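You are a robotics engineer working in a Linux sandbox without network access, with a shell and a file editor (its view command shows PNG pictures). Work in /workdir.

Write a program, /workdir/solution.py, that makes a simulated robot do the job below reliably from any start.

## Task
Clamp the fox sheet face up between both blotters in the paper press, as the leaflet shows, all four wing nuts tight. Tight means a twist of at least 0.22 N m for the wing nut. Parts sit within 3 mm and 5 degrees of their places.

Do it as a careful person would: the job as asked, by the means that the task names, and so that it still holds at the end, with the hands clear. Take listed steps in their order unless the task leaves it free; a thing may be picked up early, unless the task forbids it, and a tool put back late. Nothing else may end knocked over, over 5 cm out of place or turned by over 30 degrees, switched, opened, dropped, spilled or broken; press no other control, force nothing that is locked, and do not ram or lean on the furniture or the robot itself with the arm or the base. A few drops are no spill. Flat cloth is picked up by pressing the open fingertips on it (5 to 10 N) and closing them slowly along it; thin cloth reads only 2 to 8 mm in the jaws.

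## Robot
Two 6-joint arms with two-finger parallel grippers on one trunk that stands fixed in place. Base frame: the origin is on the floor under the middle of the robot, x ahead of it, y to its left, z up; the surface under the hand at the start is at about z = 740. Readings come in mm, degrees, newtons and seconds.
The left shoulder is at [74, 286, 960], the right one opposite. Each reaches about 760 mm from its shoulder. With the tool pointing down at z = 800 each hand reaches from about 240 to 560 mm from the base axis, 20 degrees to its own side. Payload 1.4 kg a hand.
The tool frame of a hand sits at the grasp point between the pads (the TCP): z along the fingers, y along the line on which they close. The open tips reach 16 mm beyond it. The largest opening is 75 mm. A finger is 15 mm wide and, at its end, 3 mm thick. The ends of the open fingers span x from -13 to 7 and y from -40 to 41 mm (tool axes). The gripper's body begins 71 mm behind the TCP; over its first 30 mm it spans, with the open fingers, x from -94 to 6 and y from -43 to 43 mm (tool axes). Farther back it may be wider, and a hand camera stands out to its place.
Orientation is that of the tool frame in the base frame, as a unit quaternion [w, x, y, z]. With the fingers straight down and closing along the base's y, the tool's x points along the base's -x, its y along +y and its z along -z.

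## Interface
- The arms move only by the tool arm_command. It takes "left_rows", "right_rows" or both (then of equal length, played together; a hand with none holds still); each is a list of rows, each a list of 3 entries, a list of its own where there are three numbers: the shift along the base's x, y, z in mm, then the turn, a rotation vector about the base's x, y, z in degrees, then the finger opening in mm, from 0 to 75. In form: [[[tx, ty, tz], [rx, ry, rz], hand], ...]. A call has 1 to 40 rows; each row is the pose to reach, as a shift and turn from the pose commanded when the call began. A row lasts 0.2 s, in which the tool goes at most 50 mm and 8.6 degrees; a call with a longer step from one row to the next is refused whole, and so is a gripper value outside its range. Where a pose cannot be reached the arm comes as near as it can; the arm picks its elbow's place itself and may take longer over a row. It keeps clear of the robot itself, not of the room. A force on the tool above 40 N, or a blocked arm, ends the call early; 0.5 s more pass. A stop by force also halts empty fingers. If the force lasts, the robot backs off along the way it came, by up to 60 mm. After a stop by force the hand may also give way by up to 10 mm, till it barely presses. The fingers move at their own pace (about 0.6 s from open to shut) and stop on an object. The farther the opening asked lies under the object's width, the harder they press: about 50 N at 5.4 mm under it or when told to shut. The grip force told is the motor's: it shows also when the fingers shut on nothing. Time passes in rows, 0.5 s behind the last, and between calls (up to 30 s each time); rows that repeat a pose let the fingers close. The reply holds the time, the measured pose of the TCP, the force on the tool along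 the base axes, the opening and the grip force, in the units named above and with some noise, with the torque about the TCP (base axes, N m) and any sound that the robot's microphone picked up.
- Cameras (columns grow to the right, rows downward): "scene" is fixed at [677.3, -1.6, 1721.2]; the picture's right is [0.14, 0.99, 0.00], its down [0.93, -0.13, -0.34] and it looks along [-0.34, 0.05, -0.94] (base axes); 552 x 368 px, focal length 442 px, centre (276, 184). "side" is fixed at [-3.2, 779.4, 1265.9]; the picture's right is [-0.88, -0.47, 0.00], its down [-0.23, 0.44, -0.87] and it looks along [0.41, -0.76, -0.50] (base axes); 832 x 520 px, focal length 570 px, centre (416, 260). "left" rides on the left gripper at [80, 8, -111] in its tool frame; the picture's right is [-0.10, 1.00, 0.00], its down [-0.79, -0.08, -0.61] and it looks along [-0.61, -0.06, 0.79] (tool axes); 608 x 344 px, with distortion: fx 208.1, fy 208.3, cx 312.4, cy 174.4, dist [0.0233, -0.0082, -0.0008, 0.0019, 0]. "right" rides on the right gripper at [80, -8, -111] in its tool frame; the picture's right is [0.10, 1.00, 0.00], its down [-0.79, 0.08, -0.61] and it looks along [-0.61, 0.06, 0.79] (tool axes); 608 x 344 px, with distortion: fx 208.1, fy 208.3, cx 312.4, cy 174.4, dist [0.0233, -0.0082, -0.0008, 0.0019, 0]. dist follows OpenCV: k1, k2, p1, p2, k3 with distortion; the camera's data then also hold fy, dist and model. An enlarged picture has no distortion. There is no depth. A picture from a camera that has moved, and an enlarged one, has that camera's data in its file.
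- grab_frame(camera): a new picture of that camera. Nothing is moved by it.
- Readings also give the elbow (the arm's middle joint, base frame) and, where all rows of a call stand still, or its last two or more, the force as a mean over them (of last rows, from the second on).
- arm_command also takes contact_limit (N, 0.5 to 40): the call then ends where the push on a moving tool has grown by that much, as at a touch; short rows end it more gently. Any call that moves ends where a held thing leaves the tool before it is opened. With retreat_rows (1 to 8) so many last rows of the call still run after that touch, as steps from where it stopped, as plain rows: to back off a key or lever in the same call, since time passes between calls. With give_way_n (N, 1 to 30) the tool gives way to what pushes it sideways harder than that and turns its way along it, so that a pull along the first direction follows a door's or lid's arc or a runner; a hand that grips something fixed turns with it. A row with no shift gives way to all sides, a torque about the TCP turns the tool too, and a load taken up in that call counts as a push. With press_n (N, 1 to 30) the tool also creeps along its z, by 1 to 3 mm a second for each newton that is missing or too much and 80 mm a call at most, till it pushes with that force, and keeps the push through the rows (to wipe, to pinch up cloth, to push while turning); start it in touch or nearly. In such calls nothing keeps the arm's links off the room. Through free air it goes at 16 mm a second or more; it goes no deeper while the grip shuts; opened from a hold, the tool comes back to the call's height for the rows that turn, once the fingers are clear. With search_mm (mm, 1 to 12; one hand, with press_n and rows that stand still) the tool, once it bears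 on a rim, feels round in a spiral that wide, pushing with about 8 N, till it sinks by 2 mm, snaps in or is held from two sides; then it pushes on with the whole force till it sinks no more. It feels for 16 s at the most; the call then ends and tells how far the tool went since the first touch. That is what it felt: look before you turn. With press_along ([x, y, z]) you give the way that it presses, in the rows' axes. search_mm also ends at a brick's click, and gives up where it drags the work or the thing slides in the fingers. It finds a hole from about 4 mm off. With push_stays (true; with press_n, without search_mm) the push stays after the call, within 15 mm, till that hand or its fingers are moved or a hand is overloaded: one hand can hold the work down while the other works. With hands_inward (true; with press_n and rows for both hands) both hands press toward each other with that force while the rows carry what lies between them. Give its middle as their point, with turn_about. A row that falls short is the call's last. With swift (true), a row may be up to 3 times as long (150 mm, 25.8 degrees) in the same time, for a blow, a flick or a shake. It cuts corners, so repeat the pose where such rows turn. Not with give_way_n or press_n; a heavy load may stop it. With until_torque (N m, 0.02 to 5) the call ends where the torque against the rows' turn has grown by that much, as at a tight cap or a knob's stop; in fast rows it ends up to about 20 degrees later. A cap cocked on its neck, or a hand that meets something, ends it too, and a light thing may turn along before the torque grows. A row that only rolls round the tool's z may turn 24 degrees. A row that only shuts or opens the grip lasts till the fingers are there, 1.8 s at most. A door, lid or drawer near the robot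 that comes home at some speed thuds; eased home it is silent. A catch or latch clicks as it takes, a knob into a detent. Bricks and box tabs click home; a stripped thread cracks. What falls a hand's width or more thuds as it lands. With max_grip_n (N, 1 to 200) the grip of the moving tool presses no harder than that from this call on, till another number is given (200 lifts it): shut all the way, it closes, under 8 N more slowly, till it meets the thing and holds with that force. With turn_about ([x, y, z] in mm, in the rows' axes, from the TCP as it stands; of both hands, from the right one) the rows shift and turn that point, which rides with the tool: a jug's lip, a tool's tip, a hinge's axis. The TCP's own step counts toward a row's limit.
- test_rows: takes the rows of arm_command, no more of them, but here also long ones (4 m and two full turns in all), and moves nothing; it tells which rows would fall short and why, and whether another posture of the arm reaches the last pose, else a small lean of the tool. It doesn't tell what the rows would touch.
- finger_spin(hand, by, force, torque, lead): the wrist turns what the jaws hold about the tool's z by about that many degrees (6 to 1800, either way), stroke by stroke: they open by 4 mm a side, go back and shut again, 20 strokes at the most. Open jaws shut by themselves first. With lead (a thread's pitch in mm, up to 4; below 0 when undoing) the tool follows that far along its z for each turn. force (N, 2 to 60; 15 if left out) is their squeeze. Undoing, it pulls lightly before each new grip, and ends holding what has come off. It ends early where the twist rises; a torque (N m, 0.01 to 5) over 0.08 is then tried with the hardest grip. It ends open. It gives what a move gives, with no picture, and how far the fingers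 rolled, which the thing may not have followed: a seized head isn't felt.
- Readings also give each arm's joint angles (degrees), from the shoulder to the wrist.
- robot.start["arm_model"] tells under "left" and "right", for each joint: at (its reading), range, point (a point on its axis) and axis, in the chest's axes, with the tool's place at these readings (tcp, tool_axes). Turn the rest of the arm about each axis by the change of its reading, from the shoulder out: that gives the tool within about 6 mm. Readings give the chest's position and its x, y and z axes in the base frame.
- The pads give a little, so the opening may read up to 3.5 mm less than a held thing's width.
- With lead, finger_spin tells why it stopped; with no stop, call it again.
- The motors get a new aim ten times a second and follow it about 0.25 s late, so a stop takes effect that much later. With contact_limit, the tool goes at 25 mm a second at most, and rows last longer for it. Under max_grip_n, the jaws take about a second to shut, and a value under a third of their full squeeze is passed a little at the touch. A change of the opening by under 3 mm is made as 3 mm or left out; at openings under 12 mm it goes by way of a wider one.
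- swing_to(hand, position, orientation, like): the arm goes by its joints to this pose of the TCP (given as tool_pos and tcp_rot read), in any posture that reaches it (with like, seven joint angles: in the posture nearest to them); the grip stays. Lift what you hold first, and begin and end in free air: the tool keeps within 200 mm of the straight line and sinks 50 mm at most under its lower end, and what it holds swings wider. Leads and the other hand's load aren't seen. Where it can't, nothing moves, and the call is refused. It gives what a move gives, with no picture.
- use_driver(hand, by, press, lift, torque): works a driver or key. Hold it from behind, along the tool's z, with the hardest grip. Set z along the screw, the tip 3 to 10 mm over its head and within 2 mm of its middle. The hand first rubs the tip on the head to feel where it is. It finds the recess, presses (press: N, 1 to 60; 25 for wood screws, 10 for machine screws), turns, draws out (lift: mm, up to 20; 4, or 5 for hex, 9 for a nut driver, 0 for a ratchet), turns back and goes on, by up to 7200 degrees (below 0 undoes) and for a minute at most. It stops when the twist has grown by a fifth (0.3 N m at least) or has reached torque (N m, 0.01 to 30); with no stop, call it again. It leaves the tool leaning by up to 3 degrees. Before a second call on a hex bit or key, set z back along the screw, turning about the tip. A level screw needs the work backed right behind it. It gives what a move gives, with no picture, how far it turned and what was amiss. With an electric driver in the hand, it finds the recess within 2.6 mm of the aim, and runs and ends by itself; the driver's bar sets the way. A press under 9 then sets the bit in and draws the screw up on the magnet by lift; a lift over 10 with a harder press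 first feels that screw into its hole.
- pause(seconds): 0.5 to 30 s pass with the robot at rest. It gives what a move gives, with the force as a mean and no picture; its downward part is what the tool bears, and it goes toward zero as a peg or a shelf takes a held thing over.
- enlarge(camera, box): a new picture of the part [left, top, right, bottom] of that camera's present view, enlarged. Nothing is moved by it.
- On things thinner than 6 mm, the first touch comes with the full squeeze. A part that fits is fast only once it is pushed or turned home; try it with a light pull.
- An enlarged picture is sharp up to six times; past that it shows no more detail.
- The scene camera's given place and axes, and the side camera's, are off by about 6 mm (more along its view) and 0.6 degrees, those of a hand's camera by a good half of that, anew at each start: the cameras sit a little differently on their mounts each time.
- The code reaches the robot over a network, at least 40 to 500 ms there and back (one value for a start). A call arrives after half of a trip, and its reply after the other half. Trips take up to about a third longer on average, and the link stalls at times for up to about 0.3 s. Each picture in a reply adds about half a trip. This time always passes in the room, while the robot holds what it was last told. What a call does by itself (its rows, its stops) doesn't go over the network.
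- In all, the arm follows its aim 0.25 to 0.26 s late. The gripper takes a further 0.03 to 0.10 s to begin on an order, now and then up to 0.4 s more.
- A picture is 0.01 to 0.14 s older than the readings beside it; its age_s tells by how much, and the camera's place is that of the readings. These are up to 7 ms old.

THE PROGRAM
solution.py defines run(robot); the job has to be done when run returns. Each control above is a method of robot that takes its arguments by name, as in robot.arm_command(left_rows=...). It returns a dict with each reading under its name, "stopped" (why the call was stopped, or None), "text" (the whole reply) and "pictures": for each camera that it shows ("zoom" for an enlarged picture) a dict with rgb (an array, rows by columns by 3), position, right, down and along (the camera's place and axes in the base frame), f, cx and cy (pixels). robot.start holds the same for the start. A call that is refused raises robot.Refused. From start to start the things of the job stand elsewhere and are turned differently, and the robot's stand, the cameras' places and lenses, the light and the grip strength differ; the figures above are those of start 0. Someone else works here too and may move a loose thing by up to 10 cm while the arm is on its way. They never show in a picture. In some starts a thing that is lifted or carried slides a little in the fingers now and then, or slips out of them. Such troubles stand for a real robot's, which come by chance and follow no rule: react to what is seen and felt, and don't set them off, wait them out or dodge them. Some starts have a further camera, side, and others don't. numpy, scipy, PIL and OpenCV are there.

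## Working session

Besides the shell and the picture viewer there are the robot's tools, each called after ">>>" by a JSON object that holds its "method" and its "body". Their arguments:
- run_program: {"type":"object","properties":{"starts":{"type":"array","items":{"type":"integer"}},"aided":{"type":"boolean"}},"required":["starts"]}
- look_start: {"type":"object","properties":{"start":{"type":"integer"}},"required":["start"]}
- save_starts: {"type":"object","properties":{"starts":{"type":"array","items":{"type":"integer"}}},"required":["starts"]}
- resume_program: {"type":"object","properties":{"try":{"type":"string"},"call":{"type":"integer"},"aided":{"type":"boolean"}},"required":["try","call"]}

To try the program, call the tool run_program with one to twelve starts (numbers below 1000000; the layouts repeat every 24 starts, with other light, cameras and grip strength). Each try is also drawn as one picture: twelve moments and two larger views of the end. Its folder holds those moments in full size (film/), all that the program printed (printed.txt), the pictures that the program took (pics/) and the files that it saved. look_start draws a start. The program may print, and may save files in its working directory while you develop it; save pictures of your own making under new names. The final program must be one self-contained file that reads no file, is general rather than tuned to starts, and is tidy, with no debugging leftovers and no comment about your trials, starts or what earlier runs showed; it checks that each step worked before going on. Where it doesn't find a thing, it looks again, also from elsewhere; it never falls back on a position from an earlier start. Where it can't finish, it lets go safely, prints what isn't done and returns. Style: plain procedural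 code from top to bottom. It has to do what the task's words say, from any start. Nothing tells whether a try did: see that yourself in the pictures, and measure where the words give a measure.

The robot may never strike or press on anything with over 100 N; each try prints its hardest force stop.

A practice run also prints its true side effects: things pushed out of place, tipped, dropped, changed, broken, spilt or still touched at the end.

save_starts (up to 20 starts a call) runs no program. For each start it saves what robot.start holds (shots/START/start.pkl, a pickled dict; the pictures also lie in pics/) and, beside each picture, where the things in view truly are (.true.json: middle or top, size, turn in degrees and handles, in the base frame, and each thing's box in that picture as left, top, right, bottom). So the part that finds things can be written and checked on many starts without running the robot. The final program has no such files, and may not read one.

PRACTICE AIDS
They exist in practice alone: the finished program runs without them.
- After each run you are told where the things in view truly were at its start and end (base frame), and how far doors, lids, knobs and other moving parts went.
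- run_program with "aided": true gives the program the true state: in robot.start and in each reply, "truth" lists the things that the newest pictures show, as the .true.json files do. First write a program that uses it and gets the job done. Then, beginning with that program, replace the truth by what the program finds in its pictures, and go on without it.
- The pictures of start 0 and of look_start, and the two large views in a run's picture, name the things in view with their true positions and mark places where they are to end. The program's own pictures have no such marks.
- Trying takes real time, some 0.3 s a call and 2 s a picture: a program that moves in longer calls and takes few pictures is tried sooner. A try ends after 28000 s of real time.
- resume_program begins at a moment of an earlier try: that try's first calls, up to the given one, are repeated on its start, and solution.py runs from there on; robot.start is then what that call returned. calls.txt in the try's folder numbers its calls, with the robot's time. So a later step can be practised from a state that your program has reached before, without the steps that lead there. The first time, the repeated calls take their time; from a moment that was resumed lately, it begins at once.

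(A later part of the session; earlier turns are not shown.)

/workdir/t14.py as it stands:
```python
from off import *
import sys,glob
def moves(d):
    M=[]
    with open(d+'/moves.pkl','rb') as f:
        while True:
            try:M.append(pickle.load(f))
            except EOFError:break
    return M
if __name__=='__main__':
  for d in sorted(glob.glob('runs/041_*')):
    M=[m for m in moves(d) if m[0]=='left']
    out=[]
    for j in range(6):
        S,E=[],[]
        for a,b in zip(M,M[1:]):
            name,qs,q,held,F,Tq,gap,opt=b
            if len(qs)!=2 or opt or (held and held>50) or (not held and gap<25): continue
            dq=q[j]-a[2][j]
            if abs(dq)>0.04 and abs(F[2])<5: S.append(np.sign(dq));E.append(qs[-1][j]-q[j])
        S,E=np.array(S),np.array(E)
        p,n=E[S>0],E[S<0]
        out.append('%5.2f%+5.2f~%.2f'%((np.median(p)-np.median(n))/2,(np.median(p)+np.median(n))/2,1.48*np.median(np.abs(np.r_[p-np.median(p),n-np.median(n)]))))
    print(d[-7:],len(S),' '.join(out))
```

```bash
cd /workdir && cat src/e_survey.py src/f_cal.py
```

```text
# ---------------------------------------------------------------- finding the things

MAP = np.stack(np.meshgrid(np.arange(180, 820, 2.0), np.arange(-600, 820, 2.0), indexing="ij"), -1)
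# Where the sheets stand in their rack, in the order in which they are laid.
SLOTS = [(BLOTTER, 2, 67), (FOX, 49, 57.5), (BLOTTER, -48, 67)]


def new_part(kind, T, state="loose"):
    return SimpleNamespace(kind=kind, T=T, state=state, offset=np.zeros(3))


def box_of(part):
    return part.T @ flat(*part.kind.middle), part.kind.half


def stud_foot(i):
    return apply(job.base, STUDS[i])


def obstacles():
    """Boxes (pose, half sizes) round everything that the arms must keep clear of."""
    if not job.surveyed:
        return {"unknown": (flat(750, 0, 750), (500, 1200, 130))}
    boxes = {"table": (job.board @ flat(200, 0, -58), (410, 1200, 50)),
             "board": (job.board @ flat(0, 0, -20), (*BOARD, 20)),
             "leaflet": (job.board @ pose(rot(Y, 31), [255, 60, 120]), (6, 270, 165)),
             "shirts": (job.board @ flat(100, -850, 40), (250, 380, 60)),
             "base": (job.base @ flat(0, 0, -11), (*PRESS, 11)),
             "rack": (job.rack @ flat(0, 0, 14), (50, 70, 14))}
    for i, stud in enumerate(STUDS):
        boxes["stud%d" % i] = (job.base @ flat(*stud + STUD_HEIGHT / 2 * Z), (4, 4, STUD_HEIGHT / 2))
    if job.plate.state != "held":
        boxes["plate"] = (job.plate.T @ flat(0, 0, PLATE_THICK / 2), (*PRESS, PLATE_THICK / 2))
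        boxes["handle"] = (job.plate.T @ flat(0, 0, HANDLE_TOP / 2), (*HANDLE, HANDLE_TOP / 2))
    for part in job.sheets + job.washers + job.nuts:
        if part.state != "held":
            boxes[name_of(part)] = box_of(part)
    return boxes


def name_of(part):
    return "handle" if part is job.plate else "part%d" % id(part)


def map_points(z):
    return np.dstack([MAP, np.full(MAP.shape[:2], z)])


def top_down(view, z):
    """The view drawn as a map of the level z, and which of the map's cells it shows."""
    return sample(view.image, project(view, map_points(z))), in_sight(view, map_points(z))


def masked_mean(values, mask, kernel):
    total, weight = (cv2.filter2D(a.astype("f4"), -1, kernel.astype("f4"), borderType=cv2.BORDER_CONSTANT)
                     for a in (values * mask, mask))
    return total / np.maximum(weight, 0.5 * kernel.sum())


def peaks(score, apart, count):
    """Map cells of the highest scores, at least so many mm apart."""
    score, cells = score.copy(), []
    for _ in range(count):
        cell = np.unravel_index(score.argmax(), score.shape)
        if score[cell] > 0:
            cells.append(cell)
        score[np.linalg.norm(MAP - MAP[cell], axis=2) < apart] = 0
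    return cells


def rectangles(evidence, half, z, yaws, allowed, count):
    """Poses of the rectangles that best match a map of evidence for (1) and against (-1) them."""
    reach = 2 * int(np.hypot(*half) / 2) + 20
    offsets = np.stack(np.meshgrid(*[np.arange(-reach, reach + 1, 2.0)] * 2, indexing="ij"), -1)
    scores = []
    for yaw in yaws:
        beyond = (np.abs(offsets @ rot(Z, yaw)[:2, :2]) - half).max(-1)
        kernel = np.where(beyond < 0, 1, -1.0 * (beyond < 18)).astype("f4")
        scores.append(cv2.filter2D(evidence.astype("f4"), -1, kernel, borderType=cv2.BORDER_CONSTANT))
    scores = np.array(scores)
    return [flat(*MAP[cell], z, yaws[scores[:, cell[0], cell[1]].argmax()])
            for cell in peaks(scores.max(0) * allowed, 150, count)]


def over_board(points, margin):
    return (np.abs(apply(inv(job.board), points)[..., :2]) < np.add(BOARD, margin)).all(-1)


def find_board(view):
    image, shown = top_down(view, BOARD_Z)
    bare = shown & (woody(image) < 0.2) & (bluish(image) < 0.2) & (image[..., 1] > 30)
    near = (np.abs(MAP - [490, 100]) < [200, 350]).all(-1)
    table, board = np.percentile(greenness(image)[bare & near], [15, 85])
    evidence = (2 * ramp(greenness(image), table, board) - 1) * bare
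    boards = rectangles(evidence, BOARD, BOARD_Z, np.arange(-8, 8.1, 1), near, 1)
    if not boards:
        raise Trouble("the drawing board was not found")
    rim = [along_sides(corners(BOARD), 40) + (green_inside,)]
    job.board = fit(view, boards[0], rim, [10, 10, 0.01, 0.01, 0.01, 2], [6, 4, 2])[0]


def wooden_rectangles(view):
    image, shown = top_down(view, 762)
    wood = np.maximum(woody(image), bluish(image) * (job.sheets[0].state == "laid"))
    evidence = (2 * wood - 1) * shown * (apply(inv(job.board), map_points(762))[..., 0] > -BOARD[0] - 25)
    return rectangles(evidence, PRESS, 762, np.arange(0, 180, 5), over_board(map_points(762), 60), 3)


def whole_board(margin):
    return apply(job.board, corners(np.add(BOARD, margin)))


def locate_base(view, guess, reach):
    return locate(view, BASE, swivelled(guess, (0, -4, 4)), reach, [30, 30, 30, 5, 5, 5])


def locate_plate(view, guess, reach):
    """The plate as it lies like the guess, or tilted from that where this fits clearly better."""
    guesses = nudged(best_overlaps(view, PLATE, swivelled(guess, (0, -4, 4)), reach)[0])
    level, level_fit = best_fit(view, PLATE, guesses, 5, [30, 30, 3, 0.3, 0.3, 5], 0.94)
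    tilted, tilted_fit = best_fit(view, PLATE, [level] + guesses, 5, [30, 30, 4, 3, 3, 5], max(0.85, level_fit - 0.02))
    return (tilted, tilted_fit) if tilted_fit > level_fit + 0.03 else (level, level_fit)


def find_base(view):
    for T in wooden_rectangles(view):
        close = scene_view(apply(T, corners(PRESS)), 35)
        base, found = locate_base(close, levelled(T, BASE_Z), 30)
        show("base", close, T[:3, 3], found)  # DEV
        if found > 0.6:
            return base
    return None


def find_plate(view):
    """The plate on the board or, once it is laid, on the press."""
    laid = job.plate.state == "laid"
    for T in wooden_rectangles(view):
        if laid or np.linalg.norm((T - job.base)[:2, 3]) > 120:
            close = scene_view(apply(T, corners(PRESS)), 35)
            plate, found = locate_plate(close, levelled(T, job.plate.T[2, 3] if laid else BOARD_Z), 30)
            show("plate", close, T[:3, 3], found)  # DEV
            if found > 0.55:
                return plate
    return None


def slot_pose(rack, index):
    kind, y, z = SLOTS[index]
    return rack @ pose(rot(X, 2 if kind is FOX else -2) @ np.c_[-X, Z, Y], [0, y, z])


def find_rack(view):
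    """Finds the rack by the blotters that stand in it; returns its pose or None."""
    standing = [i for i in (0, 2) if job.sheets[i].state == "racked"]
    blotters = make_kind([apply(slot_pose(np.eye(4), i), BLOTTER.body[0]) for i in standing], bluish, blue_inside, 5)
    image, shown = top_down(view, 830)
    allowed = shown & over_board(map_points(830), 30) & (box_distance(job.base, (*PRESS, 99), map_points(830)) > 30)
    for cell in peaks(cv2.GaussianBlur((bluish(image) * allowed).astype("f4"), (0, 0), 20), 100, 2):
        guesses = [flat(*MAP[cell], BOARD_Z, yaw) @ flat(*-blotters.middle * [1, 1, 0]) for yaw in range(-24, 25, 4)]
        close = scene_view(apply(guesses[6], np.vstack(blotters.body)), 45)
        rack, found = locate(close, blotters, guesses, 45, [30, 30, 2, 1, 1, 5])
        show("rack", close, rack[:3, 3], heading(rack[:3, 0]), found)  # DEV
        if found > 0.35:
            return levelled(rack, BOARD_Z)
    return None


def hidden_by_things(view, z, on_plate):
    """Which cells of the map of the level z are covered by the large things or hidden behind them."""
    bodies = [apply(job.plate.T, PLATE.body[1]), apply(job.rack, block((70, 70), 0, 28))]
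    bodies += [apply(sheet.T, sheet.kind.body[0]) for sheet in job.sheets if sheet.state == "racked"]
    bodies += [apply(job.base, cylinder(20, 0, 45) + stud) for stud in STUDS]
    bodies += [] if on_plate else [apply(job.base, BASE.body[0]), apply(job.plate.T, PLATE.body[0])]
    mask = np.zeros(view.image.shape[:2], "u1")
    for body in bodies + view.screens:
        if apply(inv(view.T), body)[:, 2].min() > 20:
            cv2.fillConvexPoly(mask, cv2.convexHull(project(view, body).astype("i4")), 1)
    return sample(mask.astype("f4"), project(view, map_points(z))) > 0.1


def over_plate(points):
    return (np.abs(apply(inv(job.plate.T), points)[..., :2]) < PRESS).all(-1)


def resting_poses(kind, x, y):
    """The ways in which a nut or a washer can lie at this place, and how far a fit may leave them."""
    level = BOARD_Z if over_board([x, y, BOARD_Z], 0) else TABLE_Z
    if over_plate([x, y, BOARD_Z]):
        level = job.plate.T[2, 3] + PLATE_THICK
    if kind is NUT:
        upright = [flat(x, y, level, yaw) for yaw in range(0, 180, 15)]
        lying = [flat(x, y, level + 8, yaw) @ pose(rot(X, -90), -10 * Y) for yaw in range(0, 360, 15)]
        return upright + lying, [20, 20, 1.5, 4, 4, 15]
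    beyond = np.abs(apply(inv(job.board), [x, y, BOARD_Z])[:2]) - BOARD
    if abs(beyond.max()) > 14 or level > BOARD_Z:
        return [flat(x, y, level + 4)], [20, 20, 1.5, 2, 2, 1]
    poses = [flat(x, y, BOARD_Z + 4), flat(x, y, TABLE_Z + 4)]
    for axis in np.flatnonzero(beyond > -14):
        downhill = job.board[:3, axis] * np.sign(([x, y, BOARD_Z] - job.board[:3, 3]) @ job.board[:3, axis])
        poses += [pose(rot(np.cross(Z, downhill), tilt), [x, y, BOARD_Z + 1.5]) for tilt in (22, 40)]
    return poses, [20, 20, 1.5, 10, 10, 10]


def find_small(view, look, kind, parts, on_plate=False):
    """Adds to the parts the loose nuts or washers that the view shows, each confirmed by a closer look."""
    z = job.plate.T[2, 3] + PLATE_THICK + 6 if on_plate else BOARD_Z + 6
    image, shown = top_down(view, z)
    shown &= ~hidden_by_things(view, z, on_plate) & (over_plate(map_points(z)) == on_plate)
    radius = np.hypot(*np.mgrid[-30:31:2, -30:31:2])
    inner = 10 if kind is WASHER else 14
    values = kind.likeness(image)
    score = (masked_mean(values, shown, radius < inner)
             - masked_mean(values, shown, (radius > inner + 4) & (radius < inner + 12)))
    if kind is WASHER and not on_plate:
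        score *= 1 - ramp(cv2.blur(brassy(image).astype("f4"), (9, 9)), 0.05, 0.2)
    local = apply(inv(job.board), map_points(z))
    allowed = shown & over_board(map_points(z), 130) & (local[..., 0] > -BOARD[0] - 45) & (local[..., 0] < BOARD[0] + 22)
    for cell in peaks((score - 0.08) * allowed, 20, 9):
        if len(parts) == 4:
            break
        if any(np.linalg.norm(MAP[cell] - box_of(part)[0][:2, 3]) < 14 for part in parts):
            continue
        guesses, spread = resting_poses(kind, *MAP[cell])
        close = look([*MAP[cell], z], 35)
        T, found = locate(close, kind, guesses, 14, spread, 4)
        show("small", close, MAP[cell], score[cell], T[:3, 3], tilt_of(T), found)  # DEV
        if found > 0.55 and all(np.linalg.norm(T[:3, 3] - part.T[:3, 3]) > 12 for part in parts):
            parts.append(new_part(kind, T))


def viewpoints():
    """Wide views of the board, each with a way to look closer: from the fixed camera, then from the hands."""
    for _ in range(2):
        yield scene_view(whole_board(100), 0), scene_view
    for arm, y in ((job.arms[0], 430), (job.arms[0], 130), (job.arms[1], -130), (job.arms[1], -330)):
        if not arm.held:
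            travel(arm, pose(pointing_down(0, -20), [370, y, 960]), 75)
            yield hand_view(arm, whole_board(100), 0), lambda points, pad: hand_view(arm, points, pad)
            park(arm)


def search(finder, name):
    for view, _ in viewpoints():
        T = finder(view)
        if T is not None:
            return T
    raise Trouble("the %s was not found" % name)


def search_small(kind, parts, everywhere):
    """Finds the loose washers or nuts anew."""
    parts[:] = [part for part in parts if part.state != "loose"]
    for view, look in viewpoints():
        for on_plate in (False, True):
            if len(parts) < 4:
                find_small(view, look, kind, parts, on_plate)
        if len(parts) == 4 or not everywhere:
            return


def press_parts():
    return [part for part in job.sheets + [job.plate] + job.washers + job.nuts if part.state in ("laid", "on")]


def press_is_at(base):
    """Notes a new place of the base and of all that is on it; the base looks the same from both ends."""
    base = base @ flat(0, 0, 0, 180 * (base[:3, 0] @ job.base[:3, 0] < 0))
    for part in press_parts():
        part.T = base @ inv(job.base) @ part.T
    job.base = base


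def level_camera():
    """Finds the board and the base, and corrects the fixed camera so that the base is level and at its height."""
    find_board(scene_view(map_points(BOARD_Z)[::30, ::30], 0))
    base = search(find_base, "press base")
    job.base = levelled(base, BASE_Z)
    job.scene_pose = job.base @ inv(base) @ job.scene_pose
    find_board(scene_view(whole_board(100), 0))


def survey():
    """Finds all the things where they are now."""
    for arm in job.arms:
        park(arm)
    if job.base is None:
        level_camera()
    elif job.plate.state == "laid":
        plate = levelled(search(find_plate, "press"), BASE_Z)
        press_is_at(plate)
    else:
        press_is_at(levelled(search(find_base, "press base"), BASE_Z))
    if job.plate.state == "loose":
        job.plate.T = search(find_plate, "plate")
    if job.sheets[2].state == "racked":
        job.rack = search(find_rack, "rack of sheets")
    for i, sheet in enumerate(job.sheets):
        sheet.T = slot_pose(job.rack, i) if sheet.state == "racked" else sheet.T
    if job.closed:
        check_studs()
    search_small(WASHER, job.washers, job.plate.state == "laid")
    search_small(NUT, job.nuts, job.plate.state == "laid")
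    job.surveyed = True


# ---------------------------------------------------------------- calibration

def finger_edges():
    """The outlines of the fully open fingers as the hand's camera sees them."""
    rim = np.array([[5, 17.8, -35], [5.5, 7.45, -11.4], [5.5, 2.55, 15.5], [5.5, 0, 15.5],
                    [-5.8, -0.2, 16], [-30, 0.5, -11]]) + 37.5 * Y
    P, D = along_sides(rim, 7, closed=False)
    return [(P, D, dark_inside), (P * [1, -1, 1], D * [-1, 1, -1], dark_inside)]


def calibration_poses(arm):
    """A few widely different postures from which the hand's camera sees the press base."""
    options = []
    for distance in (240, 310, 380, 450):
        for yaw, lean, sway in itertools.product(range(-150, 151, 25), (-15, 5, 25), (-30, -15, 0, 15, 30)):
            R = rot(X, sway) @ pointing_down(yaw, lean)
            sight = R @ [-0.45, 0, 0.89]
            T = pose(R, job.base[:3, 3] - distance * sight - R @ arm.mount[:3, 3])
            q, room = joints_for(arm, T)
            if sight[2] < -0.58 and room > 4 and clearance(arm_balls(arm, q, 75)) > 45:
                options.append((q, T))
        if distance > 300 and len(options) > 20:
            break
    if len(options) < 5:
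        raise Trouble("the %s hand cannot look at the press base" % arm.name)
    scale = np.array([1, 1, 1, 1.5, 1.5, 0.6])
    chosen = [min(options, key=lambda o: o[0][5])]
    while len(chosen) < 5:
        chosen.append(max(options, key=lambda o: min(np.linalg.norm((o[0] - c[0]) * scale) for c in chosen)))
    return sorted(chosen, key=lambda o: o[0][5])


def solve_errors(arm, sightings, mounts):
    """Fits the arm's errors to where its camera truly was, and to where that sees the fingertips."""
    tips = np.median([apply(inv(M), [0, 0, 10]) for M in mounts], axis=0) if mounts else None

    def misses(errors):
        arm.errors = errors
        mount = camera_mount(arm)
        terms = [between(true_pose(arm, q, play), camera @ inv(mount)) / ([0.8] * 3 + [0.15] * 3)
                 for q, play, camera in sightings]
        if mounts:
            terms.append((apply(mount, tips) - [0, 0, 10]) / 0.05)
        return np.concatenate(terms + [errors / ERROR_SPREAD])

    result = least_squares(misses, arm.errors, x_scale=ERROR_SPREAD, loss="soft_l1", f_scale=3, ftol=1e-4)
    arm.errors = result.x
    log("cal", arm.name, len(sightings), len(mounts), result.x, "rms", np.sqrt(np.mean(result.fun ** 2)))  # DEV


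def calibrate(arm):
    sightings, mounts = [], []
    fingertips = [[6, 45, 16], [6, -45, 16], [6, 55, -30], [6, -55, -30]]
    for q, T in calibration_poses(arm):
        travel(arm, T if joints_for(arm, T)[1] > 0 else true_pose(arm, q), 75)
        note(job.robot.pause(seconds=0.5))
        view = hand_view(arm, np.vstack([apply(job.base, corners(PRESS)), apply(tool_pose(arm), fingertips)]), 15)
        seen, found = locate_base(view, job.base, 55)
        show("cal", view, found)  # DEV
        if found > 0.5:
            sightings.append((arm.q, arm.play, job.base @ inv(seen) @ view.T))
        view.T, view.screens = arm.mount, []
        seen, found = fit(view, np.eye(4), finger_edges(), [6, 6, 6, 0.3, 0.3, 0.3], [16, 10, 6, 3, 2])
        log("tips", between(np.eye(4), seen), found)  # DEV
        if found > 0.7:
            mounts.append(inv(seen) @ arm.mount)
        if len(sightings) == 1:
            solve_errors(arm, sightings, mounts)
    if len(sightings) < 3 or not mounts:
        raise Trouble("the %s hand's camera could not be calibrated" % arm.name)
    solve_errors(arm, sightings, mounts)
    arm.calibrated = True
```

```bash
cd /workdir && cat src/a_geom.py src/c_vis.py src/d_shapes.py
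```

```text
"""Loads the paper press: blotter, fox sheet, blotter, plate, washers, wing nuts.

Lengths are in mm and angles in degrees. A pose is a 4 x 4 matrix. The fixed camera finds
the parts; each arm is calibrated against the outline on the press base, and its hand
camera guides every grasp and every insertion.
"""
import itertools
from types import SimpleNamespace

import cv2
import numpy as np
from scipy.optimize import least_squares
from scipy.spatial.transform import Rotation

X, Y, Z = np.eye(3)
FLIP = np.diag([-1.0, 1.0, -1.0])

# Heights; the board's top is taken as the datum and the arms are calibrated to it.
TABLE_Z, BOARD_Z, BASE_Z = 740.0, 748.0, 770.5

# Half sizes and other dimensions of the parts.
BOARD = (160.0, 395.0)
PRESS = (118.0, 95.0)
OUTLINE = (85.7, 64.9)
STUDS = np.array([[98.0, 75, 0], [-98, 75, 0], [-98, -75, 0], [98, -75, 0]])
STUD_HEIGHT = 34.5
PLATE_THICK = 12.0
HANDLE, HANDLE_TOP = (50.0, 11.0), 38.0

job = SimpleNamespace()


class Trouble(Exception):
    """A step did not work."""


# ---------------------------------------------------------------- geometry

def rot(axis, degrees):
    return cv2.Rodrigues(np.radians(degrees) * np.asarray(axis, float))[0]


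def turn_of(R):
    return Rotation.from_matrix(R).as_rotvec(degrees=True)


def unit(v):
    v = np.asarray(v, float)
    return v / (np.linalg.norm(v, axis=-1, keepdims=True) + 1e-12)


def pose(R, p):
    T = np.eye(4)
    T[:3, :3], T[:3, 3] = R, p
    return T


def flat(x, y, z, yaw=0.0):
    return pose(rot(Z, yaw), [x, y, z])


def inv(T):
    return pose(T[:3, :3].T, -T[:3, :3].T @ T[:3, 3])


def apply(T, P):
    return np.asarray(P, float) @ T[:3, :3].T + T[:3, 3]


def shifted(T, d):
    return pose(T[:3, :3], T[:3, 3] + d)


def twisted(T, d):
    """T shifted by d[:3] and turned about its own origin by the rotation vector d[3:]."""
    return pose(rot(d[3:], 1) @ T[:3, :3], T[:3, 3] + d[:3])


def turned(T, point, axis, degrees):
    R = rot(axis, degrees)
    return pose(R @ T[:3, :3], point + R @ (T[:3, 3] - point))


def between(A, B):
    """The twist that takes pose A to pose B."""
    return np.r_[B[:3, 3] - A[:3, 3], turn_of(B[:3, :3] @ A[:3, :3].T)]


def heading(v):
    return np.degrees(np.arctan2(v[1], v[0]))


def wrap(degrees, period=360):
    return (degrees + period / 2) % period - period / 2


def tilt_of(T):
    return np.degrees(np.arccos(np.clip(T[2, 2], -1, 1)))


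def levelled(T, z):
    return flat(T[0, 3], T[1, 3], z, heading(T[:3, 0]))


def pointing_down(yaw=0.0, lean=0.0):
    """Fingers down, the camera behind them as seen along yaw, the tips leaning ahead."""
    return rot(Z, yaw) @ rot(Y, -lean) @ FLIP


def ramp(x, low, high):
    return np.clip((x - low) / (high - low), 0, 1)


def box_distance(T, half, P):
    d = np.abs(apply(inv(T), P)) - half
    return np.linalg.norm(np.maximum(d, 0), axis=-1) + np.minimum(d.max(-1), 0)


def box_points(half, step):
    axes = [np.linspace(-h, h, int(2 * h / step) + 2) if h > 1.5 else [0.0] for h in half]
    return np.array(list(itertools.product(*axes)))


# ---------------------------------------------------------------- pictures

def camera_pose(picture):
    axes = np.c_[picture["right"], picture["down"], picture["along"]]
    return pose(Rotation.from_matrix(axes).as_matrix(), picture["position"])


def make_view(picture, T):
    return SimpleNamespace(image=picture["rgb"].astype("f4"), T=T, f=picture["f"],
                           centre=np.array([picture["cx"], picture["cy"]]), screens=[])


def project(view, P):
    Q = (np.asarray(P, float) - view.T[:3, 3]) @ view.T[:3, :3]
    return Q[..., :2] / np.maximum(Q[..., 2:], 1) * view.f + view.centre


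def back_project(view, pixels, z):
    """Where the rays through the pixels meet the level z."""
    xy = (np.asarray(pixels, float) - view.centre) / view.f
    rays = np.concatenate([xy, np.ones_like(xy[..., :1])], -1) @ view.T[:3, :3].T
    return view.T[:3, 3] + rays * (z - view.T[2, 3]) / rays[..., 2:]


def sample(image, pixels):
    grid = (pixels.reshape(len(pixels), -1, 2) - 0.5).astype("f4")
    values = cv2.remap(image, grid, None, cv2.INTER_LINEAR, borderMode=cv2.BORDER_REPLICATE)
    return values.reshape(pixels.shape[:-1] + image.shape[2:])


def enlarged(camera, T, points, pad):
    """An enlarged picture, from a camera at pose T, that holds the points and pad mm round them."""
    whole = make_view(job.robot.start["pictures"][camera], T)
    size = np.array(whole.image.shape[1::-1], float)
    points = np.reshape(points, (-1, 3))
    pixels = project(whole, points)
    border = pad * whole.f / max(60, apply(inv(T), points)[:, 2].mean())
    low, high = np.clip(pixels.min(0) - border, 0, size), np.clip(pixels.max(0) + border, 0, size)
    half = size / 2 * np.clip(((high - low) / size).max(), 1 / 6, 0.97)
    middle = np.clip((low + high) / 2, half, size - half)
    box = [int(round(v)) for v in np.r_[middle - half, middle + half]]
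    return make_view(job.robot.enlarge(camera=camera, box=box)["pictures"]["zoom"], T)


def finger_bodies(arm):
    rim = np.array([[7, 0, 17], [-6, 0, 17], [7, 4, 17], [-6, 4, 17], [7, 17, -30], [7, 0, -30],
                    [-48, 0, -30], [-48, 8, -30]]) + arm.gap / 2 * Y
    return [apply(tool_pose(arm), rim * [1, side, 1]) for side in (1, -1)]


def arm_bodies(arm, q):
    """Convex bodies round the gripper, its camera and the forearm."""
    T, joints = true_pose(arm, q), chain(arm, q + arm.errors[:6])[0] + arm.errors[12:15]
    return [apply(T, block((52, 45), -200, -30) - 45 * X), apply(T, block((55, 20), -142, -100) + 55 * X),
            (joints[2:5, None] + 36 * np.vstack([np.eye(3), -np.eye(3)])).reshape(-1, 3)]


def scene_view(points, pad):
    view = enlarged("scene", job.scene_pose, points, pad)
    for arm in job.arms:
        view.screens += finger_bodies(arm) + arm_bodies(arm, arm.q)
    return view


def hand_view(arm, points, pad):
    view = enlarged(arm.name, tool_pose(arm) @ camera_mount(arm), points, pad)
    view.screens = finger_bodies(arm)
    return view


def in_sight(view, P, border=3):
    pixels = project(view, P)
    return ((pixels > border) & (pixels < np.array(view.image.shape[1::-1]) - border)).all(-1)


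# ---------------------------------------------------------------- colours

def tints(colour):
    """Logarithms of red over green, blue over green, and green."""
    logs = np.log(colour + 4)
    return logs[..., 0] - logs[..., 1], logs[..., 2] - logs[..., 1], logs[..., 1]


def woody(colour):
    red, blue, _ = tints(colour)
    return ramp(red - blue, 0.10, 0.22) * ramp(red, 0.0, 0.06)


def brassy(colour):
    red, blue, _ = tints(colour)
    return ramp(-blue, 0.12, 0.35) * ramp(-blue - 1.5 * red, -0.05, 0.12)


def bluish(colour):
    red, blue, _ = tints(colour)
    return ramp(blue - red, 0.2, 0.32) * ramp(blue, 0.04, 0.1)


def steely(colour):
    return ramp(colour[..., 2] / (colour[..., 0] + 10), 0.6, 0.85) * ramp(colour[..., 2], 40, 90)


def greenness(colour):
    red, blue, _ = tints(colour)
    return -red - blue / 2


def darkness(colour):
    return (5.5 - tints(colour)[2]) * (1 - woody(colour) / 4)


def contrast(a, b):
    return np.abs(a - b).sum(-1) / (a + b + 20).sum(-1)


# An edge rule rates the colours just inside, on and just outside a supposed edge.

def dark_line(inside, on, outside):
    sides = np.minimum(inside[..., 1], outside[..., 1])
    return np.clip((sides - on[..., 1]) / (sides + 10), 0, 1) * np.maximum(woody(inside), woody(outside))


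def any_edge(inside, on, outside):
    return contrast(inside, outside)


def dark_inside(inside, on, outside):
    return np.maximum((outside - inside).sum(-1), 0) / (inside + outside + 20).sum(-1)


def green_inside(inside, on, outside):
    return contrast(inside, outside) * ramp(greenness(inside) - greenness(outside), 0, 0.08) * (1 - woody(outside))


def bluer(a, b):
    (red, blue, _), (other_red, other_blue, _) = tints(a), tints(b)
    return ramp(blue - red - other_blue + other_red, 0.05, 0.18) * ramp(blue - red, 0, 0.12)


def blue_inside(inside, on, outside):
    return contrast(inside, outside) * np.maximum(bluish(inside), bluer(inside, outside))


def blue_outside(inside, on, outside):
    return contrast(inside, outside) * bluer(outside, inside)


def shaded_outside(inside, on, outside):
    (red, blue, green), (other_red, other_blue, other_green) = tints(inside), tints(outside)
    step = green - np.minimum(other_green, tints(on)[2])
    return step * (1 - ramp(np.abs(blue - red - other_blue + other_red), 0.08, 0.16))


def wood_inside(inside, on, outside):
    return contrast(inside, outside) * woody(inside)


def wood_outside(inside, on, outside):
    return contrast(inside, outside) * woody(outside)


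def brass_inside(inside, on, outside):
    return contrast(inside, outside) * np.maximum(brassy(inside) - 0.7 * brassy(outside), 0)


# ---------------------------------------------------------------- shapes

def corners(half, z=0.0):
    a, b = half[:2]
    return np.array([[a, b, z], [-a, b, z], [-a, -b, z], [a, -b, z]], float)


def along_sides(points, count, closed=True):
    """Points on the sides of a polygon and the directions of these sides."""
    starts, ends = (points, np.roll(points, -1, 0)) if closed else (points[:-1], points[1:])
    share = ((np.arange(count) + 0.5) / count)[:, None]
    P = starts[:, None] + (ends - starts)[:, None] * share
    return P.reshape(-1, 3), np.repeat(unit(ends - starts), count, 0)


def circle(centre, radius, count):
    angles = np.arange(count) * 2 * np.pi / count
    outward = np.c_[np.cos(angles), np.sin(angles), 0 * angles]
    return centre + radius * outward, np.cross(Z, outward)


def cylinder(radius, low, high):
    return np.vstack([circle(z * Z, radius, 32)[0] for z in (low, high)])


def block(half, low, high):
    return np.vstack([corners(half, low), corners(half, high)])


def picture_plane(eye, P, middle):
    """P as seen from the eye, in mm across the line of sight to the middle; anticlockwise stays so."""
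    back = unit(eye - middle)
    across = unit(np.cross([0.6, 0.8, 0] if abs(back[2]) > 0.7 else Z, back))
    Q = (P - eye) @ np.c_[across, np.cross(back, across), back]
    return Q[:, :2] * np.linalg.norm(eye - middle) / np.maximum(-Q[:, 2:], 1)


def rim_of(points):
    return cv2.convexHull(points.astype("f4"), returnPoints=False)[:, 0]


def uncovered(eye, P, parts, margin):
    """Which of the points lie outside the outlines of the convex parts."""
    free, spots = np.ones(len(P), bool), picture_plane(eye, P, P.mean(0))
    for part in parts:
        rim = picture_plane(eye, part, P.mean(0))
        rim = rim[rim_of(rim)]
        side = unit(np.roll(rim, -1, 0) - rim)
        free &= ((spots[:, None] - rim) * np.c_[side[:, 1], -side[:, 0]]).sum(2).max(1) > margin
    return free


def silhouette(eye, parts, step):
    """Points and directions on the outline of a body made of convex parts."""
    points, directions = [], []
    for i, part in enumerate(parts):
        rim = part[rim_of(picture_plane(eye, part, part.mean(0)))]
        sides = np.roll(rim, -1, 0) - rim
        ends = np.cumsum(np.linalg.norm(sides, axis=1))
        marks = np.arange(step / 2, ends[-1], step)
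        side = np.searchsorted(ends, marks)
        D = unit(sides[side])
        P = rim[side] + sides[side] - D * (ends[side] - marks)[:, None]
        free = uncovered(eye, P, parts[:i] + parts[i + 1:], step / 3)
        points.append(P[free])
        directions.append(D[free])
    return np.vstack(points), np.vstack(directions)


def make_kind(body, likeness, rule, step, marks=()):
    """A kind of part: convex pieces, the look of its outline, and edges marked on its top."""
    points = np.vstack(body)
    return SimpleNamespace(body=body, likeness=likeness, rule=rule, step=step, marks=marks,
                           middle=(points.max(0) + points.min(0)) / 2, half=np.ptp(points, axis=0) / 2)


WING = np.array([[x, y, z] for y in (-1.8, 1.8) for x, z in
                 ((5.9, 2.3), (13.2, 4.4), (19.8, 12.6), (17.3, 20.2), (11.6, 20.2), (6.1, 10.1))])
NUT = make_kind([cylinder(7.9, 0, 10.3), WING, WING * [-1, 1, 1]], brassy, brass_inside, 1.2,
                [circle(10.3 * Z, 4.35, 20) + (dark_inside,)])
WASHER = make_kind([cylinder(11, -4, 4)], darkness, dark_inside, 1.5, [circle(4 * Z, 4.4, 20) + (any_edge,)])
PLATE = make_kind([block(PRESS, 0, PLATE_THICK), block(HANDLE, PLATE_THICK, HANDLE_TOP)], woody, any_edge, 8,
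                  [circle(stud + PLATE_THICK * Z, 5, 12) + (dark_inside,) for stud in STUDS])
BASE = make_kind([block(PRESS, -17, 0)], woody, None, 8, [along_sides(corners(OUTLINE), 30) + (dark_line,)])
BLOTTER = make_kind([block((83, 62), -1, 1)], bluish, blue_inside, 5)
FOX = make_kind([block((74, 52.5), -0.3, 0.3)], None, any_edge, 5)


def edges_of(kind, eye):
    """The edges (points, directions, rule) that a part shows to an eye given in its own axes."""
    edges = [silhouette(eye, kind.body, kind.step) + (kind.rule,)] if kind.rule else []
    for P, D, rule in kind.marks:
        if unit(eye - P[0])[2] > 0.3:
            free = uncovered(eye, P, kind.body[1:], kind.step / 3)
            edges.append((P[free], D[free], rule))
    return edges


# ---------------------------------------------------------------- fitting shapes to pictures

def outward(view, T, P, D):
    """The pixels of the points P, which run anticlockwise along D as seen, and their outward normals."""
    pixels = project(view, apply(T, P))
    tangent = unit(project(view, apply(T, P + 0.1 * D)) - pixels)
    return pixels, np.c_[-tangent[:, 1], tangent[:, 0]]


def find_edges(view, T, P, D, rule, span):
    """Seeks edges up to span pixels across the projected points: their places, normals and strengths."""
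    pixels, normal = outward(view, T, P, D)
    steps = np.arange(-int(2 * span) - 5, int(2 * span) + 6) / 2
    spots = (pixels[:, None, None] + steps[:, None, None] * normal[:, None, None]
             + np.array([[-1.5], [0], [1.5]]) * (normal[:, ::-1] * [1, -1])[:, None, None])
    profile = sample(view.image, spots).mean(2)
    score, steps = rule(profile[:, :-8], profile[:, 4:-4], profile[:, 8:]), steps[4:-4]
    peaks = score[:, 1:-1] * (score[:, 1:-1] >= np.maximum(score[:, :-2], score[:, 2:]))
    best, each = np.argmax(peaks * (1 - 0.6 * (steps[1:-1] / span) ** 2), 1), np.arange(len(P))
    a, b, c = (score[each, best + i] for i in range(3))
    offset = steps[best + 1] + 0.25 * np.clip((a - c) / (a - 2 * b + c - 1e-9), -1, 1)
    if rule is not dark_line:
        across = profile[each[:, None], best[:, None] + np.arange(11)]
        change = across[:, -1:] - across[:, :1]
        mix = ((across - across[:, :1]) * change).sum(2) / ((change ** 2).sum(2) + 1)
        offset = steps[best + 1] + (5.5 - np.clip(mix, 0, 1).sum(1)) / 2
    return pixels + offset[:, None] * normal, normal, ramp(peaks[each, best], 0.025, 0.1)


def fit(view, T, shape, spread, spans, prior=None):
    """Moves the pose T until the shape's edges lie on those in the view.

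    The shape is a kind of part or a list of edges; spread tells how far the pose may leave
    the prior. Returns the pose and the share of the visible edge points that were found.
    """
    prior, stiffness = T if prior is None else prior, 1 / np.square(spread)
    for span in spans:
        seen, total = [], 0
        for P, D, rule in shape if isinstance(shape, list) else edges_of(shape, apply(inv(T), view.T[:3, 3])):
            total += len(P)
            if len(P):
                shown = in_sight(view, apply(T, P)) & uncovered(view.T[:3, 3], apply(T, P), view.screens, 0.5)
                if shown.any():
                    seen.append((P[shown],) + find_edges(view, T, P[shown], D[shown], rule, span))
        if not seen:
            return T, 0.0
        P, spots, normal, strength = (np.concatenate(column) for column in zip(*seen))

        def misses(U):
            return ((project(view, apply(U, P)) - spots) * normal).sum(1)

        for step in range(6):
            miss = misses(T)
            J = np.array([misses(twisted(T, 0.01 * e)) - miss for e in np.eye(6)]).T / 0.01
            scale = max(0.8, 0.7 * span * 0.6 ** step)
            weight = strength / (1 + (miss / scale) ** 2) ** 2 / max(1, scale) ** 2
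            T = twisted(T, -np.linalg.solve(J.T @ (J * weight[:, None]) + np.diag(stiffness),
                                            J.T @ (weight * miss) + between(prior, T) * stiffness))
    slack = max(1.5, 0.25 * pixels_per_mm(view, T))
    job.last_fit = view, spots, strength, strength * (np.abs(misses(T)) < slack)  # DEV
    return T, float(np.sum(strength * (np.abs(misses(T)) < slack)) / max(len(P), 0.4 * total))


def pixels_per_mm(view, T):
    return view.f / max(50, apply(inv(view.T), T[:3, 3])[2])


def best_overlaps(view, kind, guesses, reach):
    """The guesses, each moved level by up to reach mm to where it covers the most likeness; best first."""
    scale = pixels_per_mm(view, guesses[0])
    step = max(1.0, reach * scale / 15)
    shifts = np.stack(np.meshgrid(*[np.arange(-15, 16) * step] * 2), -1).reshape(-1, 1, 2)
    likeness = cv2.GaussianBlur(kind.likeness(view.image).astype("f4"), (0, 0), 0.6 * step)
    depth, rated = max(1.3 * step, kind.step * scale * 0.7), []
    for T in guesses:
        pixels, normal = outward(view, T, *silhouette(apply(inv(T), view.T[:3, 3]), kind.body, 2 * kind.step))
        inner, outer = (sample(likeness, pixels + side * depth * normal + shifts) for side in (-1, 1))
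        score = np.clip(inner - outer, -0.4, 0.4).mean(1)
        spot = project(view, T[:3, 3]) + shifts[score.argmax(), 0]
        rated.append((score.max(), pose(T[:3, :3], back_project(view, spot, T[2, 3]))))
    return [T for score, T in sorted(rated, key=lambda r: -r[0])]


def best_fit(view, kind, guesses, reach, spread, enough=0.85):
    """The best of the fits that begin at the guesses and seek edges up to reach mm away."""
    first = max(4, min(22, reach * pixels_per_mm(view, guesses[0])))
    spans = [first, 0.6 * first + 1, 0.3 * first + 1.5, 3, 2]
    best = (guesses[0], -1.0)
    for T in guesses:
        best = max(best, fit(view, T, kind, spread, spans), key=lambda result: result[1])
        if best[1] > enough:
            break
    fit(view, best[0], kind, spread, [2])  # DEV
    return best


def locate(view, kind, guesses, reach, spread, tries=3):
    """The pose of a part that lies within reach mm of one of the guesses, and how well it fits."""
    return best_fit(view, kind, best_overlaps(view, kind, guesses, reach)[:tries], 1 + reach / 6, spread)


def nudged(T):
    return [T @ flat(x, y, 0) for x, y in ((0, 0), (4, 0), (-4, 0), (0, 4), (0, -4))]


def swivelled(T, angles):
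    return [pose(rot(Z, a) @ T[:3, :3], T[:3, 3]) for a in angles]
```

```bash
cd /workdir && cat > t15.py <<'E'
from t14 import *
d=sys.argv[1]; M=moves(d)
np.set_printoptions(precision=2,suppress=True,linewidth=220,floatmode='fixed',sign=' ')
n=0;last={}
lo,hi=int(sys.argv[2]),int(sys.argv[3])
for i,m in enumerate(M):
    name,qs,q,held,F,Tq,gap,opt=m
    p=last.get(name); last[name]=q
    if p is None: continue
    if held and held<30:
        n+=1
        if lo<=n<hi: print(i,name[0],'%2d'%(len(qs)-1),'dc',qs[-1]-qs[0],'dq',q-p,'e',qs[-1]-q,'Fz %.0f'%F[2])
E
python3 t15.py runs/041_start3 1 50
```

```text
145 l  1 dc [ 0.02 -1.66 -0.47  1.29  0.70 -0.51] dq [ 0.05 -0.17  0.05  0.01  0.01 -0.06] e [-0.05  0.17 -0.05 -0.01 -0.01  0.06] Fz 2
146 l  4 dc [ 0.05 -5.89 -2.69  7.43  0.01 -0.04] dq [ 0.11 -5.05 -1.96  6.89 -0.00 -0.11] e [-0.11 -0.68 -0.77  0.53  0.01  0.13] Fz -1
147 l  6 dc [ -9.84  21.31 -44.85  25.78   0.25   4.34] dq [ -9.94  19.63 -45.70  26.46   0.23   4.38] e [-0.02  1.00  0.07 -0.14  0.03  0.08] Fz 0
148 l  4 dc [-0.35  1.84  1.56 -3.37  0.33  0.49] dq [-0.11  1.46  2.16 -3.70  0.16  0.09] e [-0.26  1.38 -0.53  0.18  0.21  0.48] Fz 0
149 l  1 dc [ 0.00  0.00 -0.00 -0.83 -0.92 -0.00] dq [-0.01  0.50 -0.02 -0.19 -0.67  0.08] e [-0.25  0.87 -0.50 -0.45 -0.04  0.40] Fz 1
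150 l  1 dc [-0.07 -0.00 -0.90  1.52  1.17  0.06] dq [-0.10 -0.05  0.01  0.04  0.87  0.24] e [-0.22  0.92 -1.42  1.03  0.26  0.23] Fz 0
151 l  1 dc [ 0.00  0.07 -0.28  0.23 -0.73 -0.70] dq [-0.04  0.25 -1.33  1.04 -0.11 -0.06] e [-0.18  0.74 -0.37  0.21 -0.36 -0.42] Fz 0
152 l  1 dc [ 0.33  0.00  1.02 -0.79  0.15  0.15] dq [ 0.05 -0.03  0.58 -0.63  0.13 -0.06] e [ 0.10  0.78  0.07  0.05 -0.35 -0.21] Fz -1
153 l  5 dc [-0.21  1.19  1.54 -2.66  0.30  0.29] dq [ 0.02  0.87  1.78 -2.65 -0.00 -0.02] e [-0.13  1.10 -0.17  0.05 -0.05  0.10] Fz 0
154 l  2 dc [ 0.13  0.27  1.16 -1.63  0.01 -0.14] dq [-0.06  0.49  0.75 -1.24  0.01  0.05] e [ 0.05  0.88  0.24 -0.34 -0.05 -0.09] Fz 0
155 l  1 dc [ 0.00  0.00  0.00  0.00  0.00  0.00] dq [ 0.13  0.05  0.39 -0.45 -0.01 -0.01] e [-0.08  0.84 -0.15  0.10 -0.04 -0.08] Fz 3
164 l  1 dc [-0.04 -1.62 -0.43  1.12 -0.58  0.22] dq [-0.09 -0.14  0.05  0.02 -0.13  0.06] e [ 0.09  0.14 -0.05 -0.02  0.13 -0.06] Fz 2
165 l  4 dc [-0.10 -5.05 -2.76  6.78 -0.15  0.02] dq [ 0.06 -4.28 -1.82  5.84  0.05  0.07] e [-0.07 -0.64 -0.99  0.92 -0.07 -0.11] Fz -1
166 l  9 dc [-45.65  -1.34 -10.16  12.06  -1.32  -4.22] dq [-45.19  -1.64 -10.03  12.13  -1.34  -4.09] e [-0.54 -0.34 -1.13  0.85 -0.05 -0.23] Fz -0
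167 l  5 dc [ 0.39  3.02  3.46 -4.83  0.51  0.00] dq [-0.07  1.86  2.02 -3.63  0.19 -0.18] e [-0.08  0.82  0.31 -0.35  0.26 -0.05] Fz 0
168 l  1 dc [ 0.00  0.00  0.00 -0.00 -0.90 -0.00] dq [-0.13 -0.02  0.21 -0.20 -0.09  0.14] e [ 0.05  0.84  0.10 -0.15 -0.55 -0.19] Fz 0
169 l  1 dc [-0.00 -0.00  0.00 -0.00  0.96  0.00] dq [ 0.15  0.08 -0.06  0.02  0.44 -0.07] e [-0.10  0.76  0.15 -0.17 -0.02 -0.12] Fz 0
170 l  1 dc [-0.00  0.00  0.00  0.00 -0.77  0.00] dq [-0.10 -0.03  0.07 -0.09 -0.34 -0.11] e [ 0.00  0.79  0.08 -0.09 -0.44 -0.01] Fz 1
171 l  1 dc [-0.00  0.00  0.00 -0.30 -0.43  0.00] dq [ 0.02  0.30 -0.03  0.02 -0.60  0.05] e [-0.02  0.49  0.11 -0.41 -0.27 -0.06] Fz -0
172 l  1 dc [-0.38 -1.33 -1.05  1.04  1.14  0.67] dq [-0.18 -0.15 -0.15  0.15  0.87  0.32] e [-0.22 -0.69 -0.78  0.48 -0.00  0.29] Fz -0
173 l  1 dc [ 0.00 -0.00 -0.00 -0.86 -0.79  0.00] dq [ 0.04 -0.02  0.04 -0.32 -0.55  0.00] e [-0.26 -0.68 -0.82 -0.06 -0.24  0.29] Fz -0
174 l  1 dc [-0.00  0.00  0.00  0.67  0.74  0.00] dq [ 0.00 -0.02 -0.06  0.11  0.23 -0.03] e [-0.27 -0.65 -0.76  0.51  0.28  0.31] Fz -1
175 l  9 dc [ 0.14  2.97  2.20 -3.30 -0.28 -0.34] dq [ 0.04  1.24  1.44 -2.67  0.00  0.09] e [-0.16  1.08  0.01 -0.12 -0.01 -0.11] Fz 0
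176 l  2 dc [ 0.15  0.50  0.93 -1.64 -0.06  0.07] dq [ 0.16  0.70  0.59 -1.29 -0.02 -0.04] e [-0.18  0.87  0.35 -0.47 -0.05  0.00] Fz 1
177 l  1 dc [ 0.00  0.00  0.00  0.00  0.00  0.00] dq [-0.16  0.06  0.34 -0.38  0.13  0.03] e [-0.02  0.82  0.01 -0.08 -0.19 -0.02] Fz 1
184 l  1 dc [-0.20 -1.76 -0.49  1.91  1.04  0.27] dq [-0.05 -0.10 -0.04  0.13  0.13  0.02] e [ 0.05  0.10  0.04 -0.13 -0.13 -0.02] Fz 4
185 l  4 dc [-0.06 -7.67 -3.08  9.71  0.06 -0.02] dq [-0.06 -6.78 -2.74  9.39 -0.01 -0.07] e [ 0.04 -0.80 -0.30  0.20 -0.06  0.03] Fz -0
186 l  8 dc [ 21.47  47.78 -73.61  68.55   3.12  11.54] dq [ 21.27  45.93 -72.95  68.05   2.76  11.16] e [ 0.24  1.05 -0.97  0.70  0.29  0.42] Fz 1
187 l  7 dc [-0.19  3.73  2.27 -6.02 -0.34 -0.34] dq [-0.06  3.60  1.58 -4.84  0.03  0.06] e [ 0.11  1.18 -0.28 -0.48 -0.07  0.02] Fz 1
188 l  1 dc [ 0.00  0.35  0.03 -0.39  0.00  0.00] dq [ 0.04  0.02  0.01 -0.03  0.01 -0.04] e [ 0.07  1.52 -0.26 -0.84 -0.08  0.05] Fz 3
189 l  1 dc [ 0.00  0.00  0.00  0.00  0.00  0.00] dq [-0.02  0.14 -0.02  0.02 -0.11  0.03] e [ 0.09  1.37 -0.24 -0.86  0.02  0.03] Fz 2
210 l  1 dc [ 0.08 -1.59 -0.49  1.41  0.49 -0.13] dq [-0.02 -0.05 -0.09  0.12  0.11 -0.10] e [ 0.02  0.05  0.09 -0.12 -0.11  0.10] Fz 3
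211 l  4 dc [-0.04 -5.34 -2.94  7.30  0.03 -0.14] dq [ 0.03 -4.44 -2.52  6.85 -0.01  0.08] e [-0.05 -0.85 -0.34  0.33 -0.06 -0.12] Fz -1
212 l  5 dc [-13.34  19.06 -42.70  25.08  -1.84  -1.90] dq [-13.03  16.51 -40.99  24.23  -1.53  -1.66] e [-0.36  1.70 -2.05  1.18 -0.38 -0.35] Fz -1
213 l  4 dc [ 0.28  0.63  4.64 -5.05  0.57  0.15] dq [ 0.01  1.07  2.85 -3.92  0.10 -0.14] e [-0.10  1.27 -0.26  0.04  0.09 -0.06] Fz 1
214 l  1 dc [-0.07 -0.00 -0.90  0.70 -0.00  0.24] dq [-0.02  0.39 -0.32  0.50  0.02  0.02] e [-0.15  0.87 -0.84  0.24  0.07  0.15] Fz 0
215 l  1 dc [-0.00  0.00  0.00 -0.90 -0.51  0.00] dq [-0.04  0.06 -0.12 -0.39 -0.00  0.03] e [-0.11  0.82 -0.72 -0.26 -0.43  0.12] Fz 1
216 l  1 dc [ 0.00 -0.00  0.00  0.81 -0.00  0.00] dq [ 0.09  0.02  0.01  0.09 -0.12  0.04] e [-0.19  0.80 -0.74  0.47 -0.31  0.07] Fz -1
217 l  1 dc [ 0.00 -0.00 -0.00  0.00  0.69  0.00] dq [ 0.02  0.07 -0.25  0.29 -0.01 -0.13] e [-0.21  0.73 -0.49  0.18  0.39  0.20] Fz -0
218 l  1 dc [ 0.00 -0.00  0.00 -0.62 -0.71  0.00] dq [-0.10 -0.11  0.18 -0.53  0.01  0.10] e [-0.11  0.84 -0.67  0.09 -0.33  0.10] Fz 0
219 l  1 dc [ 0.00 -0.00  0.00  0.63  0.05  0.00] dq [-0.01  0.12 -0.13  0.24  0.12  0.00] e [-0.09  0.71 -0.54  0.48 -0.40  0.10] Fz -1
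220 l  1 dc [ 0.00 -0.00  0.00 -0.00 -0.20 -0.00] dq [ 0.11 -0.12  0.00 -0.11 -0.26 -0.09] e [-0.21  0.83 -0.54  0.60 -0.35  0.19] Fz 0
221 l  1 dc [ 0.00 -0.00  0.00  0.14  0.61 -0.00] dq [-0.07  0.25 -0.32  0.64  0.25  0.05] e [-0.13  0.59 -0.23  0.10  0.01  0.14] Fz 0
222 l  6 dc [-0.16  1.27  2.33 -3.55  0.61  0.19] dq [-0.04  0.80  2.10 -3.24  0.12  0.03] e [-0.25  1.06  0.01 -0.21  0.50  0.30] Fz 1
223 l  2 dc [ 0.23  0.35  1.01 -1.55 -0.65 -0.33] dq [ 0.10  0.51  0.79 -1.30 -0.13 -0.09] e [-0.13  0.90  0.22 -0.46 -0.01  0.06] Fz 0
224 l  1 dc [ 0.00  0.00  0.00  0.00  0.00  0.00] dq [-0.08 -0.11  0.63 -0.52  0.13  0.07] e [-0.05  1.01 -0.41  0.06 -0.14 -0.01] Fz 0
239 l  1 dc [ 0.09 -1.26 -0.09  0.20  0.61 -0.10] dq [-0.05 -0.01 -0.14  0.10  0.23  0.02] e [ 0.05  0.01  0.14 -0.10 -0.23 -0.02] Fz 1
240 l  4 dc [-0.08 -3.70 -3.48  6.18  0.09 -0.01] dq [-0.06 -2.69 -2.89  5.81  0.06  0.05] e [ 0.03 -0.99 -0.45  0.27 -0.20 -0.08] Fz 0
241 l 10 dc [-37.65   0.33  -9.43  11.06  -0.97   4.70] dq [-37.33  -1.53  -8.59  10.51  -1.07   4.14] e [-0.29  0.87 -1.29  0.82 -0.10  0.48] Fz 0
```

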